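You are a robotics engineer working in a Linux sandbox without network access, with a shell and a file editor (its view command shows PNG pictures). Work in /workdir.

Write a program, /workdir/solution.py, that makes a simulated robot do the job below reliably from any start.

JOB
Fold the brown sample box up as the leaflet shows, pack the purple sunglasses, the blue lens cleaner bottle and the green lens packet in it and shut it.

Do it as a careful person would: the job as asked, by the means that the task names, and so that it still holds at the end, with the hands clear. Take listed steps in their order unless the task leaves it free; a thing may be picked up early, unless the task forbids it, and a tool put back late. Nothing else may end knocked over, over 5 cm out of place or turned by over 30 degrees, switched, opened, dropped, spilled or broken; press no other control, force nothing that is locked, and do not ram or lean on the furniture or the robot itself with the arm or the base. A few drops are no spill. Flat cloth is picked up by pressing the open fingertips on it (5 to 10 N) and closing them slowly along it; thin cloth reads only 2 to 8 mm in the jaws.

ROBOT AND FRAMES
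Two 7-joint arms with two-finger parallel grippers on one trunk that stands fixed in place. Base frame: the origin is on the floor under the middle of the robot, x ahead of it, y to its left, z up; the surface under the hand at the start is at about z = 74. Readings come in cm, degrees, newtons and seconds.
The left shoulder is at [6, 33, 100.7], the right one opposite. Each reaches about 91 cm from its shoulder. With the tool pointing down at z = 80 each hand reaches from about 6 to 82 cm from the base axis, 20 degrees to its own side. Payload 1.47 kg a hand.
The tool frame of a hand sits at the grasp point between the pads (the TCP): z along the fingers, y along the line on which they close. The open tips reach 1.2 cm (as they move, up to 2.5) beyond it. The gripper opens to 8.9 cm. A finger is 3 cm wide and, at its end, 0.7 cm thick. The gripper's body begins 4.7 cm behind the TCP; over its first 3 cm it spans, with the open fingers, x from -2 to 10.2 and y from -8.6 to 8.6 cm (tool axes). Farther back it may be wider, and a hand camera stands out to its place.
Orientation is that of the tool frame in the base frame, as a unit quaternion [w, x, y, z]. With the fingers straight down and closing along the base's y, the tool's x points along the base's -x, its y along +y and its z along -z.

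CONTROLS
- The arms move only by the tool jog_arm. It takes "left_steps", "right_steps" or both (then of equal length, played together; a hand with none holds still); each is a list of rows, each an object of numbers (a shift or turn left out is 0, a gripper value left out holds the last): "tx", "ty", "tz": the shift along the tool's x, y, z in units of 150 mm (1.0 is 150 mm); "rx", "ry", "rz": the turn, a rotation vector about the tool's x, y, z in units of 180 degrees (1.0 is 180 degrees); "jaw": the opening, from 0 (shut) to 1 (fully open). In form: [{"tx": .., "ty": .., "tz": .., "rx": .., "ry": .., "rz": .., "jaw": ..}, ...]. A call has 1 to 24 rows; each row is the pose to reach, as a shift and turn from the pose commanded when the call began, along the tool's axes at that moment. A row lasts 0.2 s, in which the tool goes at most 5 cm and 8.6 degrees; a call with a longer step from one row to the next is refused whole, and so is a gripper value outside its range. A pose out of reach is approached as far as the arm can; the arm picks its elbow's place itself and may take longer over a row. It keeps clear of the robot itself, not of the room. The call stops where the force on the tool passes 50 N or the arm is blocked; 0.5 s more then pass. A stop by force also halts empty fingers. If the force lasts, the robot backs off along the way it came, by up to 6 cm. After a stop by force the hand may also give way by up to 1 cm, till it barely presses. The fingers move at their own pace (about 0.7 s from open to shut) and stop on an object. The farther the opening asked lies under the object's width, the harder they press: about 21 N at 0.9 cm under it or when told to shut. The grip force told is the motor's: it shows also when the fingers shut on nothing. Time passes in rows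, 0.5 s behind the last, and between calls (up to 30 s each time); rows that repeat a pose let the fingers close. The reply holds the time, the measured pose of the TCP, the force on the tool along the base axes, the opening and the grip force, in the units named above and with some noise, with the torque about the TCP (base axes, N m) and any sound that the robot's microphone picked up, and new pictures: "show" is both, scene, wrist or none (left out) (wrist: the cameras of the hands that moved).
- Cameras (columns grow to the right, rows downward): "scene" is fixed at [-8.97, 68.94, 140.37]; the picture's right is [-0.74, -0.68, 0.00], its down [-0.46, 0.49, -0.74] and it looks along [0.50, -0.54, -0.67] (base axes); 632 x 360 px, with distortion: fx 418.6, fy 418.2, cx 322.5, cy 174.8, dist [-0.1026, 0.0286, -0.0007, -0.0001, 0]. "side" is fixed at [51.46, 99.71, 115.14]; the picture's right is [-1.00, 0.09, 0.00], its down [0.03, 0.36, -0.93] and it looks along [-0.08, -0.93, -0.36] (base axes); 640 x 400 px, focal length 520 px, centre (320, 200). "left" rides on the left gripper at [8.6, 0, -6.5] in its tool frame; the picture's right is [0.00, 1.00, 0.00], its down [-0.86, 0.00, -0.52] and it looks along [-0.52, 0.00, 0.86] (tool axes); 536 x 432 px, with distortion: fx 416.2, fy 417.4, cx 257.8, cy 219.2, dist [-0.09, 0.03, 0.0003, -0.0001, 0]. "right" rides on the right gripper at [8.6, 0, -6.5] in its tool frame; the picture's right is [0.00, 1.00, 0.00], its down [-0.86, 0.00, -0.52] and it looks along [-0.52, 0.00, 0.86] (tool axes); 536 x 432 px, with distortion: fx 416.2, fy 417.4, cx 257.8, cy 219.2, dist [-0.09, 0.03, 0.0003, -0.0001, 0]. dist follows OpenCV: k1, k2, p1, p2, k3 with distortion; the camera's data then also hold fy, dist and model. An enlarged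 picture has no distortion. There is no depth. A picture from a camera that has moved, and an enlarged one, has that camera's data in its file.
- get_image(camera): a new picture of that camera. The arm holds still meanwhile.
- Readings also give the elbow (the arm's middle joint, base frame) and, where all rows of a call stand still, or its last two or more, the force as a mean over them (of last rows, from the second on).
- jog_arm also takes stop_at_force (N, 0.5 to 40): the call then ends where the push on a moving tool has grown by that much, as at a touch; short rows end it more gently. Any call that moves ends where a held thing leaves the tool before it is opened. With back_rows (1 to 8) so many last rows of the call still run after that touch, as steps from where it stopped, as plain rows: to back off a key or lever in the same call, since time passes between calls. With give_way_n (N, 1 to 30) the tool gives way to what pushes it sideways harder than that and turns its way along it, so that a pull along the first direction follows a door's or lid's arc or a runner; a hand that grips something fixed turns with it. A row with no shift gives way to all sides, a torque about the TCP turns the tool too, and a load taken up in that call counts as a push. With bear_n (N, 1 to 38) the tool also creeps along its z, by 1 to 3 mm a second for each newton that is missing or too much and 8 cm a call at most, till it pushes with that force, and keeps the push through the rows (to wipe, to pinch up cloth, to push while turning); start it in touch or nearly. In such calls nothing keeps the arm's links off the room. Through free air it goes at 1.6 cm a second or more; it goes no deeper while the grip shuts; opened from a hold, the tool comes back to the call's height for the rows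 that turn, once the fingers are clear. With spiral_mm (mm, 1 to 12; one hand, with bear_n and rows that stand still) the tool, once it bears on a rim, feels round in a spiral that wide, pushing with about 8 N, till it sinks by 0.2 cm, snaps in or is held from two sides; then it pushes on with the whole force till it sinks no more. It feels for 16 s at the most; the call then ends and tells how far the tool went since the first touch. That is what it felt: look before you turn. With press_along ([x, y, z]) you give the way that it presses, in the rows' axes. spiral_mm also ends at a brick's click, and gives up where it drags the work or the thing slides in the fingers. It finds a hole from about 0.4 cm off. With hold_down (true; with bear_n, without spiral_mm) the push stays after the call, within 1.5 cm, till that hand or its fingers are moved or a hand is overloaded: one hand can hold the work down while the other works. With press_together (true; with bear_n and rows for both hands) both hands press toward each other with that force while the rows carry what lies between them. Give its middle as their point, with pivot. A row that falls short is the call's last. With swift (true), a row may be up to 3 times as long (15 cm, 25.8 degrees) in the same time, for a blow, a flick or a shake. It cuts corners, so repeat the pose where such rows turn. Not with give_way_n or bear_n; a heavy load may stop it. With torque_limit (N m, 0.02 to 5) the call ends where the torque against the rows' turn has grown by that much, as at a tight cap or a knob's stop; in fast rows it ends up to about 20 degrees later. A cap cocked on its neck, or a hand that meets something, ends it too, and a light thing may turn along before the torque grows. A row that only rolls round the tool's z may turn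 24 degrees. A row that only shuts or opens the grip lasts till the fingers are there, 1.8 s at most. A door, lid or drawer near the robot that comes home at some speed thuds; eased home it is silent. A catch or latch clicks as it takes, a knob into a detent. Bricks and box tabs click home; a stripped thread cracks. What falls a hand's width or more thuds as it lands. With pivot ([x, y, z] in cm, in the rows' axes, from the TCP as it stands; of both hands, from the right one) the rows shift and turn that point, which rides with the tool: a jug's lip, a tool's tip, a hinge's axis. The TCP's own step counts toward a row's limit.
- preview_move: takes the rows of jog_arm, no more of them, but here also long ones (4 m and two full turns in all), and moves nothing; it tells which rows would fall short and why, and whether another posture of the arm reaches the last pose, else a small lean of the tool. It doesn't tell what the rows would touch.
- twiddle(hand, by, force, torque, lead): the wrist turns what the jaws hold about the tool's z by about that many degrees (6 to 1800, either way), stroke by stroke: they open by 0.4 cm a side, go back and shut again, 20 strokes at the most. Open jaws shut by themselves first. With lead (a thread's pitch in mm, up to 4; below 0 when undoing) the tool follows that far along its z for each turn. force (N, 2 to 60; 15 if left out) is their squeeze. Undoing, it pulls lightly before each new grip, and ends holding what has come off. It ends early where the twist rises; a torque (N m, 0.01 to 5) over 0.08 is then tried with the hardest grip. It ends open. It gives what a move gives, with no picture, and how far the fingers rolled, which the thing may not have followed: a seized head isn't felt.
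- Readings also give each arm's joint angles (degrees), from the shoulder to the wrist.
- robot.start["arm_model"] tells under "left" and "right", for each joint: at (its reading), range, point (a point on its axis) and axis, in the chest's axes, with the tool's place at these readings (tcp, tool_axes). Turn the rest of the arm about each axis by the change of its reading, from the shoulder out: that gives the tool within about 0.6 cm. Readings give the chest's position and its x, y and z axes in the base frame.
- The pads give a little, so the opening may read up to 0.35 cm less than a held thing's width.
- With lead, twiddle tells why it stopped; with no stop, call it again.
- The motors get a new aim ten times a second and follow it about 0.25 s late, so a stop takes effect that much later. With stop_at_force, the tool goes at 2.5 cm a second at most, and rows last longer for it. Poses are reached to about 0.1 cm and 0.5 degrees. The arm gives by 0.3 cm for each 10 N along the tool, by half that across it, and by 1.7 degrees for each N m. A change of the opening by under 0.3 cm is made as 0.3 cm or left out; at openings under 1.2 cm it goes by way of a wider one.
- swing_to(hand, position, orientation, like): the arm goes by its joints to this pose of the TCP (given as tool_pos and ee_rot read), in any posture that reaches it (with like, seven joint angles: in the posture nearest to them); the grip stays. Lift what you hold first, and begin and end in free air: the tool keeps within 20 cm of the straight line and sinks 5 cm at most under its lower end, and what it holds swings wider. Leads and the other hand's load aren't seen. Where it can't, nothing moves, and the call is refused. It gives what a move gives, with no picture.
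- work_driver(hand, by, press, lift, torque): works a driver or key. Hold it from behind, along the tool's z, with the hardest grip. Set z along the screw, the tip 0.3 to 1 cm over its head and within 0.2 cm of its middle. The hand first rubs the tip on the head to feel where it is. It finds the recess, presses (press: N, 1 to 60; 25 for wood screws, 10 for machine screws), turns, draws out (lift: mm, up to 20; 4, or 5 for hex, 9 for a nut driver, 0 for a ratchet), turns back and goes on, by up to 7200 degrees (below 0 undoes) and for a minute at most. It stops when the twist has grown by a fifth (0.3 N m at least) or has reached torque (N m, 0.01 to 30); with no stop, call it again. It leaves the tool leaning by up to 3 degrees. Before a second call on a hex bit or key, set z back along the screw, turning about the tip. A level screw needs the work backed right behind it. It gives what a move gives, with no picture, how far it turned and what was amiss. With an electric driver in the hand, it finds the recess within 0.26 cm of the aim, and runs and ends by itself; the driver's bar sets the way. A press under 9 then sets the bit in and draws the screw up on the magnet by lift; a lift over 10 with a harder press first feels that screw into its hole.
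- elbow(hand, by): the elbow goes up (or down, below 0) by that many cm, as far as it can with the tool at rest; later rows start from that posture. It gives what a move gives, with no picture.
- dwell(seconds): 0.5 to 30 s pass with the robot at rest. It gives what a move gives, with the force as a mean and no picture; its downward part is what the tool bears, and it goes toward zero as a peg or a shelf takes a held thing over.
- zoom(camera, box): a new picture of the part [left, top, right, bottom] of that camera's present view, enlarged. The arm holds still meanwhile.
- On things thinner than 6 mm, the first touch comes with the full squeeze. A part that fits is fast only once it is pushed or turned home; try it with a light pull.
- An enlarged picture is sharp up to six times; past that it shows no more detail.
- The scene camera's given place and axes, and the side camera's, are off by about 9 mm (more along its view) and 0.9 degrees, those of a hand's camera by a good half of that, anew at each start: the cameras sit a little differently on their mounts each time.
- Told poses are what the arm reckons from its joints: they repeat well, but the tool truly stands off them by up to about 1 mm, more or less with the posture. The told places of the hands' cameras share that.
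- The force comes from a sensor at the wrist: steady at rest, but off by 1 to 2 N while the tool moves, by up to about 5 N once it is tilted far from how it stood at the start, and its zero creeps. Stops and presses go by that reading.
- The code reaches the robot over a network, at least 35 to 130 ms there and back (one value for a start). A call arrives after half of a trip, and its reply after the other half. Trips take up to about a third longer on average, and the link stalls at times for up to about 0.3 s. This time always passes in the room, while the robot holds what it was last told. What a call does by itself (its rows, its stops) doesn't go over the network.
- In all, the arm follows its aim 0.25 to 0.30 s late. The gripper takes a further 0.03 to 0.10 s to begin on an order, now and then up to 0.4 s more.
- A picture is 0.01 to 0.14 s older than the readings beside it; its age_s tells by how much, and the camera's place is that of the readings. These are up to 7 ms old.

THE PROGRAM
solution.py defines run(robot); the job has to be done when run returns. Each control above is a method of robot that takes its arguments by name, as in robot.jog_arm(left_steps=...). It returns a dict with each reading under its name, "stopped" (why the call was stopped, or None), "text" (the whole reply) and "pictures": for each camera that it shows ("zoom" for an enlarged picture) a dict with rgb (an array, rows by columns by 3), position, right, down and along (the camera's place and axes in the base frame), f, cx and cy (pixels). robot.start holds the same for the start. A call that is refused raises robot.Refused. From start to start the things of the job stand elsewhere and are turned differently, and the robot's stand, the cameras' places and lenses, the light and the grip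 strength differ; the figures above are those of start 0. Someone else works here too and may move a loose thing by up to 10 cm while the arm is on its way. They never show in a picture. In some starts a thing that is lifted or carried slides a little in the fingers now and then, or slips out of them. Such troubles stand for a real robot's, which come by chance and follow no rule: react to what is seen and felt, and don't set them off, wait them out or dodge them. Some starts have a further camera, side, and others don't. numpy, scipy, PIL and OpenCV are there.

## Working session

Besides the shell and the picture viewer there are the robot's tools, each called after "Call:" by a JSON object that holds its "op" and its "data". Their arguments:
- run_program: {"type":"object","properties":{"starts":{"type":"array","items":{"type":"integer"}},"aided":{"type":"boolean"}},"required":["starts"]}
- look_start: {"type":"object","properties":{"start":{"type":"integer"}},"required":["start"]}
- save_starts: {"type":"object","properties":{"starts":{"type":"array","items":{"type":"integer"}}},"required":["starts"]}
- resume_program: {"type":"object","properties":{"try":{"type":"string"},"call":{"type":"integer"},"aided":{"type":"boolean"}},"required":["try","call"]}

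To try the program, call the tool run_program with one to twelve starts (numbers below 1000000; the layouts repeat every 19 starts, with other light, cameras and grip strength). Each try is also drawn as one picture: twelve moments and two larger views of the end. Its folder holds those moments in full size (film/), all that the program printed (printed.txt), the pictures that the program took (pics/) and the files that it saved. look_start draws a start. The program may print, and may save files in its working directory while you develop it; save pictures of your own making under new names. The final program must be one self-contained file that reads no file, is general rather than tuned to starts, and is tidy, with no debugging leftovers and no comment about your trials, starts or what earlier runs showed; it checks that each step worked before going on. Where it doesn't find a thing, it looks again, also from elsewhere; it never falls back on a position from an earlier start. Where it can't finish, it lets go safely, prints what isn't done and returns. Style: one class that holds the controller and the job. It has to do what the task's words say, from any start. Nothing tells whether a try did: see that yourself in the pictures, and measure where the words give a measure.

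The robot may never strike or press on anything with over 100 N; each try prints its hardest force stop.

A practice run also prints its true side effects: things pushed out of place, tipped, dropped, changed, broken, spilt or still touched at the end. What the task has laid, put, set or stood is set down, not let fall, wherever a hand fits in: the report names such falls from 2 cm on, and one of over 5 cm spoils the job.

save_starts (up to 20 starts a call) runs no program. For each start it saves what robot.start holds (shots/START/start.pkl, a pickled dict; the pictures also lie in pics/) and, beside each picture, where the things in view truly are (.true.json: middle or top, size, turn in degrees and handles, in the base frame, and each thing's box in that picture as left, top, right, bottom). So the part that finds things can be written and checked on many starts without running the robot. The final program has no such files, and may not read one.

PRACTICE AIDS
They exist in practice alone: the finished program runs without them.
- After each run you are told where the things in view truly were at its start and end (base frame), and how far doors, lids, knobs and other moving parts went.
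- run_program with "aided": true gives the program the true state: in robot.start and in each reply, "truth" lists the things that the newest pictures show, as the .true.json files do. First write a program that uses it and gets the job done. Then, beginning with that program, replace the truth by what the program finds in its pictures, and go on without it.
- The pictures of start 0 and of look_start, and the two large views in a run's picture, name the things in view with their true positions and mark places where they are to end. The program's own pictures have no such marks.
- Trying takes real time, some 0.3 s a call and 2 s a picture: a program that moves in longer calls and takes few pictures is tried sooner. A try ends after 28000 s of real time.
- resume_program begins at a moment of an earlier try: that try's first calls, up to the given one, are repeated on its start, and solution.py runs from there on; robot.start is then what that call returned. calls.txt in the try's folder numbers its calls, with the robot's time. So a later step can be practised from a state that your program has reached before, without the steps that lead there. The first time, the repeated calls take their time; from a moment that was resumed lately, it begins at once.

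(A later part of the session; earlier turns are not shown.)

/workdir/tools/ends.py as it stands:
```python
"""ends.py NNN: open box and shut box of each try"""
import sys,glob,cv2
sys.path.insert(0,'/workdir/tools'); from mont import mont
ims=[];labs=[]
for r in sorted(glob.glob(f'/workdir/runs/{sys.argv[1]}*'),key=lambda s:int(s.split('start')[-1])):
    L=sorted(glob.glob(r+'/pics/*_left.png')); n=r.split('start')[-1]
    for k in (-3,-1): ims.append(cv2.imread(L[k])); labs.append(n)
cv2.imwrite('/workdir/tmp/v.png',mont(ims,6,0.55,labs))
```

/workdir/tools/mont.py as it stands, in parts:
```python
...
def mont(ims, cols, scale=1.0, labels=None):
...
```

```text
truly, at the start (base frame, cm): brown sample box middle [38.4, 17.4, 74.1], turned -69.0 degrees; purple sunglasses middle [40.3, -10.9, 76.3], turned -65.0 degrees; brown sample box inside top [38.6, 17.5, 74.3], turned -69.0 degrees; blue lens cleaner bottle middle [30.8, -10.2, 75.6], turned -62.0 degrees; green lens packet middle [34.3, -17.9, 75.4], turned -71.0 degrees; purple sunglasses inner arm middle [41.1, -10.1, 75.2], turned to -0.0 degrees (shut 0.0, open 86.0); purple sunglasses outer arm middle [41.4, -10.7, 74.8], turned to 0.6 degrees (shut 0.0, open 86.0); goods tray middle [35.8, -12.9, 74.5], turned -66.0 degrees; brown sample box left back ear middle [43.2, 31.5, 74.1], turned to 0.0 degrees (shut 90.0, open 0.0); brown sample box back wall middle [47.4, 20.9, 74.1], turned to -0.0 degrees (shut 90.0, open 0.0); brown sample box left side middle [34.3, 28.1, 74.1], turned to 0.0 degrees (shut 90.0, open 0.0); brown sample box left lid wing middle [52.4, 34.1, 74.1], turned to 0.0 degrees (shut 90.0, open 0.0); brown sample box right front ear middle [33.3, 3.2, 74.1], turned to -0.0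 degrees (shut 90.0, open 0.0); brown sample box lid middle [55.9, 24.3, 74.1], turned to 0.0 degrees (shut 90.0, open 0.0); brown sample box right side middle [42.6, 6.8, 74.1], turned to 0.0 degrees (shut 90.0, open 0.0); brown sample box left front ear middle [25.0, 24.4, 74.1], turned to -0.0 degrees (shut 90.0, open 0.0)
truly, at the end (base frame, cm): brown sample box middle [37.9, 14.5, 74.1], turned -91.0 degrees; purple sunglasses middle [35.3, 14.7, 76.1], turned -90.0 degrees; brown sample box inside top [38.1, 14.5, 74.3], turned -91.0 degrees; blue lens cleaner bottle middle [42.4, 17.1, 75.4], turned 179.0 degrees; green lens packet middle [41.2, 9.7, 75.2], turned -90.0 degrees; brown sample box left lid wing middle [38.5, 23.0, 76.8], turned to 95.3 degrees (shut 90.0, open 0.0); brown sample box right lid wing middle [38.3, 5.9, 76.8], turned to 93.5 degrees (shut 90.0, open 0.0); brown sample box left side middle [38.0, 23.6, 76.4], turned to 89.8 degrees (shut 90.0, open 0.0); brown sample box right side middle [37.8, 5.3, 76.4], turned to 90.0 degrees (shut 90.0, open 0.0); brown sample box left back ear middle [45.0, 21.0, 76.4], turned to 90.5 degrees (shut 90.0, open 0.0); brown sample box right back ear middle [44.9, 7.8, 76.4], turned to 90.7 degrees (shut 90.0, open 0.0); brown sample box lid middle [38.6, 14.5, 78.5], turned to 94.0 degrees (shut 90.0, open 0.0); brown sample box left front ear middle [30.9, 20.9, 76.4], turned to 89.6 degrees (shut 90.0, open 0.0); brown sample box right front ear middle [30.8, 8.3, 76.4], turned to 89.6 degrees (shut 90.0, open 0.0); brown sample box wall top middle [30.8, 14.6, 78.7], turned to 86.4 degrees (shut 90.0, open 0.0); brown sample box back wall middle [45.4, 14.4, 76.4], turned to 87.4 degrees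 (shut 90.0, open 0.0)
truly, parts that move: purple sunglasses inner arm turns from 0 (shut) to 86 (open) degrees: -0 at the start, -0 to 0.1 on the way, -0 at the end; purple sunglasses outer arm turns from 0 (shut) to 86 (open) degrees: 0.6 at the start, 0.3 to 1 on the way, 0.7 at the end; brown sample box left back ear turns from 90 (shut) to 0 (open) degrees: 0 at the start, -49.2 to 159.7 on the way, 90.5 at the end; brown sample box back wall turns from 90 (shut) to 0 (open) degrees: -0 at the start, -1.4 to 90.7 on the way, 87.4 at the end; brown sample box left side turns from 90 (shut) to 0 (open) degrees: 0 at the start, 0 to 151.9 on the way, 89.8 at the end; brown sample box left lid wing turns from 90 (shut) to 0 (open) degrees: 0 at the start, 0 to 172 on the way, 95.3 at the end; brown sample box right front ear turns from 90 (shut) to 0 (open) degrees: -0 at the start, -51.7 to 145 on the way, 89.6 at the end; brown sample box lid turns from 90 (shut) to 0 (open) degrees: 0 at the start, -0.5 to 94 on the way, 94 at the end
The box is folded, packed and shut.

start 131: the program ran to its end; ended at 727 s after 373 calls; force stops 0; side effects: none; picture: runs/072_start131/film.png
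truly, at the start (base frame, cm): brown sample box middle [39.2, 11.6, 74.1], turned -99.0 degrees; purple sunglasses middle [53.2, -22.5, 76.3], turned -145.0 degrees; brown sample box inside top [39.4, 11.6, 74.3], turned -99.0 degrees; blue lens cleaner bottle middle [52.1, -13.0, 75.6], turned -141.0 degrees; green lens packet middle [45.2, -17.9, 75.4], turned -150.0 degrees; brown sample box back wall middle [48.8, 10.2, 74.1], turned to -0.0 degrees (shut 90.0, open 0.0); purple sunglasses inner arm middle [54.1, -23.2, 75.2], turned to -0.0 degrees (shut 0.0, open 86.0); purple sunglasses outer arm middle [53.5, -23.5, 74.8], turned to 0.6 degrees (shut 0.0, open 86.0); goods tray middle [50.4, -18.5, 74.5], turned -145.0 degrees; brown sample box left back ear middle [50.4, 21.5, 74.1], turned to 0.0 degrees (shut 90.0, open 0.0); brown sample box left side middle [40.9, 22.9, 74.1], turned to 0.0 degrees (shut 90.0, open 0.0); brown sample box lid middle [57.8, 8.9, 74.1], turned to 0.0 degrees (shut 90.0, open 0.0); brown sample box right back ear middle [47.0, -1.0, 74.1], turned to 0.0 degrees (shut 90.0, open 0.0); brown sample box right side middle [37.5, 0.4, 74.1], turned to 0.0 degrees (shut 90.0, open 0.0); brown sample box front wall middle [29.6, 13.1, 74.1], turned to -0.0 degrees (shut 90.0, open 0.0); brown sample box left lid wing middle [59.6, 19.1, 74.1], turned to 0.0 degrees (shut 90.0, open 0.0)
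truly, at the end (base frame, cm): brown sample box middle [37.7, 12.0, 74.1], turned -90.0 degrees; purple sunglasses middle [35.1, 12.2, 76.1], turned 89.0 degrees; brown sample box inside top [37.9, 12.0, 74.3], turned -90.0 degrees; blue lens cleaner bottle middle [42.2, 14.6, 75.4], turned 180.0 degrees; green lens packet middle [41.2, 7.3, 75.2], turned -89.0 degrees; brown sample box left lid wing middle [38.2, 20.6, 76.8], turned to 93.9 degrees (shut 90.0, open 0.0); brown sample box right lid wing middle [38.1, 3.5, 76.8], turned to 94.1 degrees (shut 90.0, open 0.0); brown sample box left side middle [37.8, 21.2, 76.4], turned to 90.1 degrees (shut 90.0, open 0.0); brown sample box right side middle [37.7, 2.9, 76.4], turned to 90.2 degrees (shut 90.0, open 0.0); brown sample box left back ear middle [44.8, 18.6, 76.4], turned to 90.6 degrees (shut 90.0, open 0.0); brown sample box right back ear middle [44.7, 5.4, 76.4], turned to 90.7 degrees (shut 90.0, open 0.0); brown sample box lid middle [38.4, 12.0, 78.5], turned to 93.7 degrees (shut 90.0, open 0.0); brown sample box left front ear middle [30.7, 18.4, 76.4], turned to 89.6 degrees (shut 90.0, open 0.0); brown sample box right front ear middle [30.6, 5.8, 76.4], turned to 89.6 degrees (shut 90.0, open 0.0); brown sample box wall top middle [30.6, 12.1, 78.7], turned to 87.7 degrees (shut 90.0, open 0.0); brown sample box back wall middle [45.2, 12.0, 76.4], turned to 87.4 degrees (shut 90.0, open 0.0)
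truly, parts that move: brown sample box back wall turns from 90 (shut) to 0 (open) degrees: -0 at the start, -1.4 to 90.7 on the way, 87.4 at the end; purple sunglasses inner arm turns from 0 (shut) to 86 (open) degrees: -0 at the start, -0 to 0.1 on the way, -0 at the end; purple sunglasses outer arm turns from 0 (shut) to 86 (open) degrees: 0.6 at the start, 0 to 1.1 on the way, 0.7 at the end; brown sample box left back ear turns from 90 (shut) to 0 (open) degrees: 0 at the start, -48.6 to 156.9 on the way, 90.6 at the end; brown sample box left side turns from 90 (shut) to 0 (open) degrees: 0 at the start, 0 to 151.7 on the way, 90.1 at the end; brown sample box lid turns from 90 (shut) to 0 (open) degrees: 0 at the start, -0.5 to 93.7 on the way, 93.7 at the end; brown sample box right back ear turns from 90 (shut) to 0 (open) degrees: 0 at the start, -50.1 to 159.6 on the way, 90.7 at the end; brown sample box right side turns from 90 (shut) to 0 (open) degrees: 0 at the start, 0 to 152.1 on the way, 90.2 at the end
The box is folded, packed and shut.

start 132: the program ran to its end; ended at 767 s after 405 calls; force stops 0; side effects: none; picture: runs/072_start132/film.png
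truly, at the start (base frame, cm): brown sample box middle [51.7, 7.3, 74.1], turned -17.0 degrees; purple sunglasses middle [50.9, -22.2, 76.3], turned -53.0 degrees; brown sample box inside top [51.7, 7.5, 74.3], turned -17.0 degrees; blue lens cleaner bottle middle [41.4, -23.5, 75.6], turned -50.0 degrees; green lens packet middle [46.4, -30.4, 75.4], turned -59.0 degrees; brown sample box left side middle [40.8, 10.8, 74.1], turned to 0.0 degrees (shut 90.0, open 0.0); goods tray middle [46.9, -25.1, 74.5], turned -54.0 degrees; brown sample box left back ear middle [43.7, 19.9, 74.1], turned to 0.0 degrees (shut 90.0, open 0.0); purple sunglasses inner arm middle [51.5, -21.3, 75.2], turned to -0.0 degrees (shut 0.0, open 86.0); purple sunglasses outer arm middle [51.9, -21.9, 74.8], turned to 0.6 degrees (shut 0.0, open 86.0); brown sample box back wall middle [54.6, 16.6, 74.1], turned to -0.0 degrees (shut 90.0, open 0.0); brown sample box left front ear middle [37.8, 1.3, 74.1], turned to -0.0 degrees (shut 90.0, open 0.0); brown sample box front wall middle [48.8, -1.9, 74.1], turned to -0.0 degrees (shut 90.0, open 0.0); brown sample box wall top middle [48.0, -4.4, 74.1], turned to -0.0 degrees (shut 90.0, open 0.0); brown sample box left lid wing middle [47.5, 28.7, 74.1], turned to 0.0 degrees (shut 90.0, open 0.0); brown sample box inner wall middle [47.2, -6.8, 74.1], turned to 0.0 degrees (shut 90.0, open 0.0)
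truly, at the end (base frame, cm): brown sample box middle [37.5, 11.7, 74.1], turned -91.0 degrees; purple sunglasses middle [34.7, 11.8, 76.1], turned -90.0 degrees; brown sample box inside top [37.7, 11.7, 74.3], turned -91.0 degrees; blue lens cleaner bottle middle [42.0, 14.3, 75.4], turned 179.0 degrees; green lens packet middle [40.7, 6.7, 75.2], turned -92.0 degrees; brown sample box right lid wing middle [37.9, 3.1, 76.7], turned to 93.5 degrees (shut 90.0, open 0.0); brown sample box left lid wing middle [38.1, 20.3, 76.7], turned to 93.9 degrees (shut 90.0, open 0.0); brown sample box right side middle [37.4, 2.5, 76.4], turned to 89.6 degrees (shut 90.0, open 0.0); brown sample box left side middle [37.7, 20.8, 76.4], turned to 90.2 degrees (shut 90.0, open 0.0); brown sample box right back ear middle [44.4, 5.0, 76.4], turned to 92.0 degrees (shut 90.0, open 0.0); brown sample box left back ear middle [44.6, 18.2, 76.4], turned to 92.1 degrees (shut 90.0, open 0.0); brown sample box lid middle [38.2, 11.7, 78.4], turned to 94.4 degrees (shut 90.0, open 0.0); brown sample box right front ear middle [30.4, 5.5, 76.4], turned to 89.6 degrees (shut 90.0, open 0.0); brown sample box left front ear middle [30.5, 18.1, 76.4], turned to 89.6 degrees (shut 90.0, open 0.0); brown sample box wall top middle [30.4, 11.8, 78.7], turned to 88.0 degrees (shut 90.0, open 0.0); brown sample box back wall middle [45.0, 11.6, 76.4], turned to 87.6 degrees (shut 90.0, open 0.0)
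truly, parts that move: brown sample box left side turns from 90 (shut) to 0 (open) degrees: 0 at the start, 0 to 152.6 on the way, 90.2 at the end; brown sample box left back ear turns from 90 (shut) to 0 (open) degrees: 0 at the start, -51.8 to 159 on the way, 92.1 at the end; purple sunglasses inner arm turns from 0 (shut) to 86 (open) degrees: -0 at the start, -0 to 0.1 on the way, -0 at the end; purple sunglasses outer arm turns from 0 (shut) to 86 (open) degrees: 0.6 at the start, 0.4 to 1 on the way, 0.7 at the end; brown sample box back wall turns from 90 (shut) to 0 (open) degrees: -0 at the start, -1.5 to 90.7 on the way, 87.6 at the end; brown sample box left front ear turns from 90 (shut) to 0 (open) degrees: -0 at the start, -51.8 to 142.5 on the way, 89.6 at the end; brown sample box front wall turns from 90 (shut) to 0 (open) degrees: -0 at the start, -0 to 91.3 on the way, 89.3 at the end; brown sample box wall top turns from 90 (shut) to 0 (open) degrees: -0 at the start, -0 to 98.2 on the way, 88 at the end
The box is folded, packed and shut.

start 133: the program ran to its end; ended at 805 s after 424 calls; force stops 0; side effects: none; picture: runs/072_start133/film.png
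truly, at the start (base frame, cm): brown sample box middle [40.6, 20.2, 74.1], turned 11.0 degrees; purple sunglasses middle [34.0, -14.5, 76.3], turned 34.0 degrees; brown sample box inside top [40.5, 20.3, 74.3], turned 11.0 degrees; blue lens cleaner bottle middle [34.9, -24.1, 75.6], turned 38.0 degrees; green lens packet middle [42.0, -19.4, 75.4], turned 29.0 degrees; brown sample box front wall middle [42.4, 10.7, 74.1], turned to -0.0 degrees (shut 90.0, open 0.0); brown sample box wall top middle [42.9, 8.1, 74.1], turned to -0.0 degrees (shut 90.0, open 0.0); brown sample box inner wall middle [43.4, 5.6, 74.1], turned to 0.0 degrees (shut 90.0, open 0.0); brown sample box right front ear middle [53.7, 12.6, 74.1], turned to -0.0 degrees (shut 90.0, open 0.0); purple sunglasses inner arm middle [33.2, -13.9, 75.2], turned to -0.0 degrees (shut 0.0, open 86.0); goods tray middle [36.7, -18.7, 74.5], turned 34.0 degrees; purple sunglasses outer arm middle [33.7, -13.6, 74.8], turned to 0.6 degrees (shut 0.0, open 86.0); brown sample box right side middle [51.8, 22.4, 74.1], turned to 0.0 degrees (shut 90.0, open 0.0); brown sample box left front ear middle [31.3, 8.2, 74.1], turned to -0.0 degrees (shut 90.0, open 0.0); brown sample box left side middle [29.4, 18.0, 74.1], turned to 0.0 degrees (shut 90.0, open 0.0); brown sample box back wall middle [38.7, 29.7, 74.1], turned to -0.0 degrees (shut 90.0, open 0.0)
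truly, at the end (base frame, cm): brown sample box middle [37.0, 11.8, 74.1], turned -90.0 degrees; purple sunglasses middle [34.2, 12.0, 76.1], turned -89.0 degrees; brown sample box inside top [37.2, 11.8, 74.3], turned -90.0 degrees; blue lens cleaner bottle middle [41.4, 14.7, 75.4], turned 180.0 degrees; green lens packet middle [40.3, 7.1, 75.2], turned 90.0 degrees; brown sample box left lid wing middle [37.4, 20.4, 76.9], turned to 95.2 degrees (shut 90.0, open 0.0); brown sample box right lid wing middle [37.4, 3.2, 76.9], turned to 93.7 degrees (shut 90.0, open 0.0); brown sample box left side middle [37.0, 20.9, 76.4], turned to 90.5 degrees (shut 90.0, open 0.0); brown sample box right side middle [37.0, 2.7, 76.4], turned to 90.4 degrees (shut 90.0, open 0.0); brown sample box left back ear middle [44.1, 18.4, 76.4], turned to 89.6 degrees (shut 90.0, open 0.0); brown sample box right back ear middle [44.1, 5.2, 76.4], turned to 89.8 degrees (shut 90.0, open 0.0); brown sample box lid middle [37.7, 11.8, 78.6], turned to 93.4 degrees (shut 90.0, open 0.0); brown sample box right front ear middle [29.9, 5.5, 76.4], turned to 89.6 degrees (shut 90.0, open 0.0); brown sample box left front ear middle [29.9, 18.1, 76.4], turned to 89.6 degrees (shut 90.0, open 0.0); brown sample box wall top middle [29.9, 11.8, 78.6], turned to 92.1 degrees (shut 90.0, open 0.0); brown sample box back wall middle [44.5, 11.8, 76.4], turned to 87.3 degrees (shut 90.0, open 0.0)
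truly, parts that move: brown sample box front wall turns from 90 (shut) to 0 (open) degrees: -0 at the start, -0 to 90.8 on the way, 89.4 at the end; brown sample box wall top turns from 90 (shut) to 0 (open) degrees: -0 at the start, -0 to 98.2 on the way, 92.1 at the end; brown sample box inner wall turns from 90 (shut) to 0 (open) degrees: 0 at the start, 0 to 109.4 on the way, 87 at the end; brown sample box right front ear turns from 90 (shut) to 0 (open) degrees: -0 at the start, -45.4 to 143.1 on the way, 89.6 at the end; purple sunglasses inner arm turns from 0 (shut) to 86 (open) degrees: -0 at the start, -0 to 0.1 on the way, -0 at the end; purple sunglasses outer arm turns from 0 (shut) to 86 (open) degrees: 0.6 at the start, 0.3 to 1.1 on the way, 0.7 at the end; brown sample box right side turns from 90 (shut) to 0 (open) degrees: 0 at the start, 0 to 150.9 on the way, 90.4 at the end; brown sample box left front ear turns from 90 (shut) to 0 (open) degrees: -0 at the start, -52.9 to 142.9 on the way, 89.6 at the end
transfer is broken off: a finger came down on something
The box is folded, packed and shut.
```

```bash
cd /workdir && python3 tools/ends.py 072 && cp tmp/v.png tmp/v1.png && ls runs/072_start133/film && python3 - <<'EOF'
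import glob,cv2,sys,numpy as np
sys.path.insert(0,'/workdir/tools'); from mont import mont
ims=[];labs=[]
for r in sorted(glob.glob('/workdir/runs/072*'))+['/workdir/runs/070_start114']:
    F=sorted(glob.glob(r+'/film/*.*')); F=[f for f in F if f.endswith(('png','jpg'))]
    a,b=[cv2.imread(f) for f in (F[0],F[11])]
    g=[cv2.cvtColor(i,cv2.COLOR_BGR2GRAY) for i in (a,b)]
    ims.append(np.dstack([g[1],g[1],g[0]])[:260,100:500]); labs.append(r[-3:])
cv2.imwrite('/workdir/tmp/v2.png',mont(ims,4,1,labs))
EOF
```

```text
00_0s.png
01_33s.png
02_57s.png
03_94s.png
04_137s.png
05_198s.png
06_258s.png
07_358s.png
08_498s.png
09_649s.png
10_722s.png
11_805s.png
```

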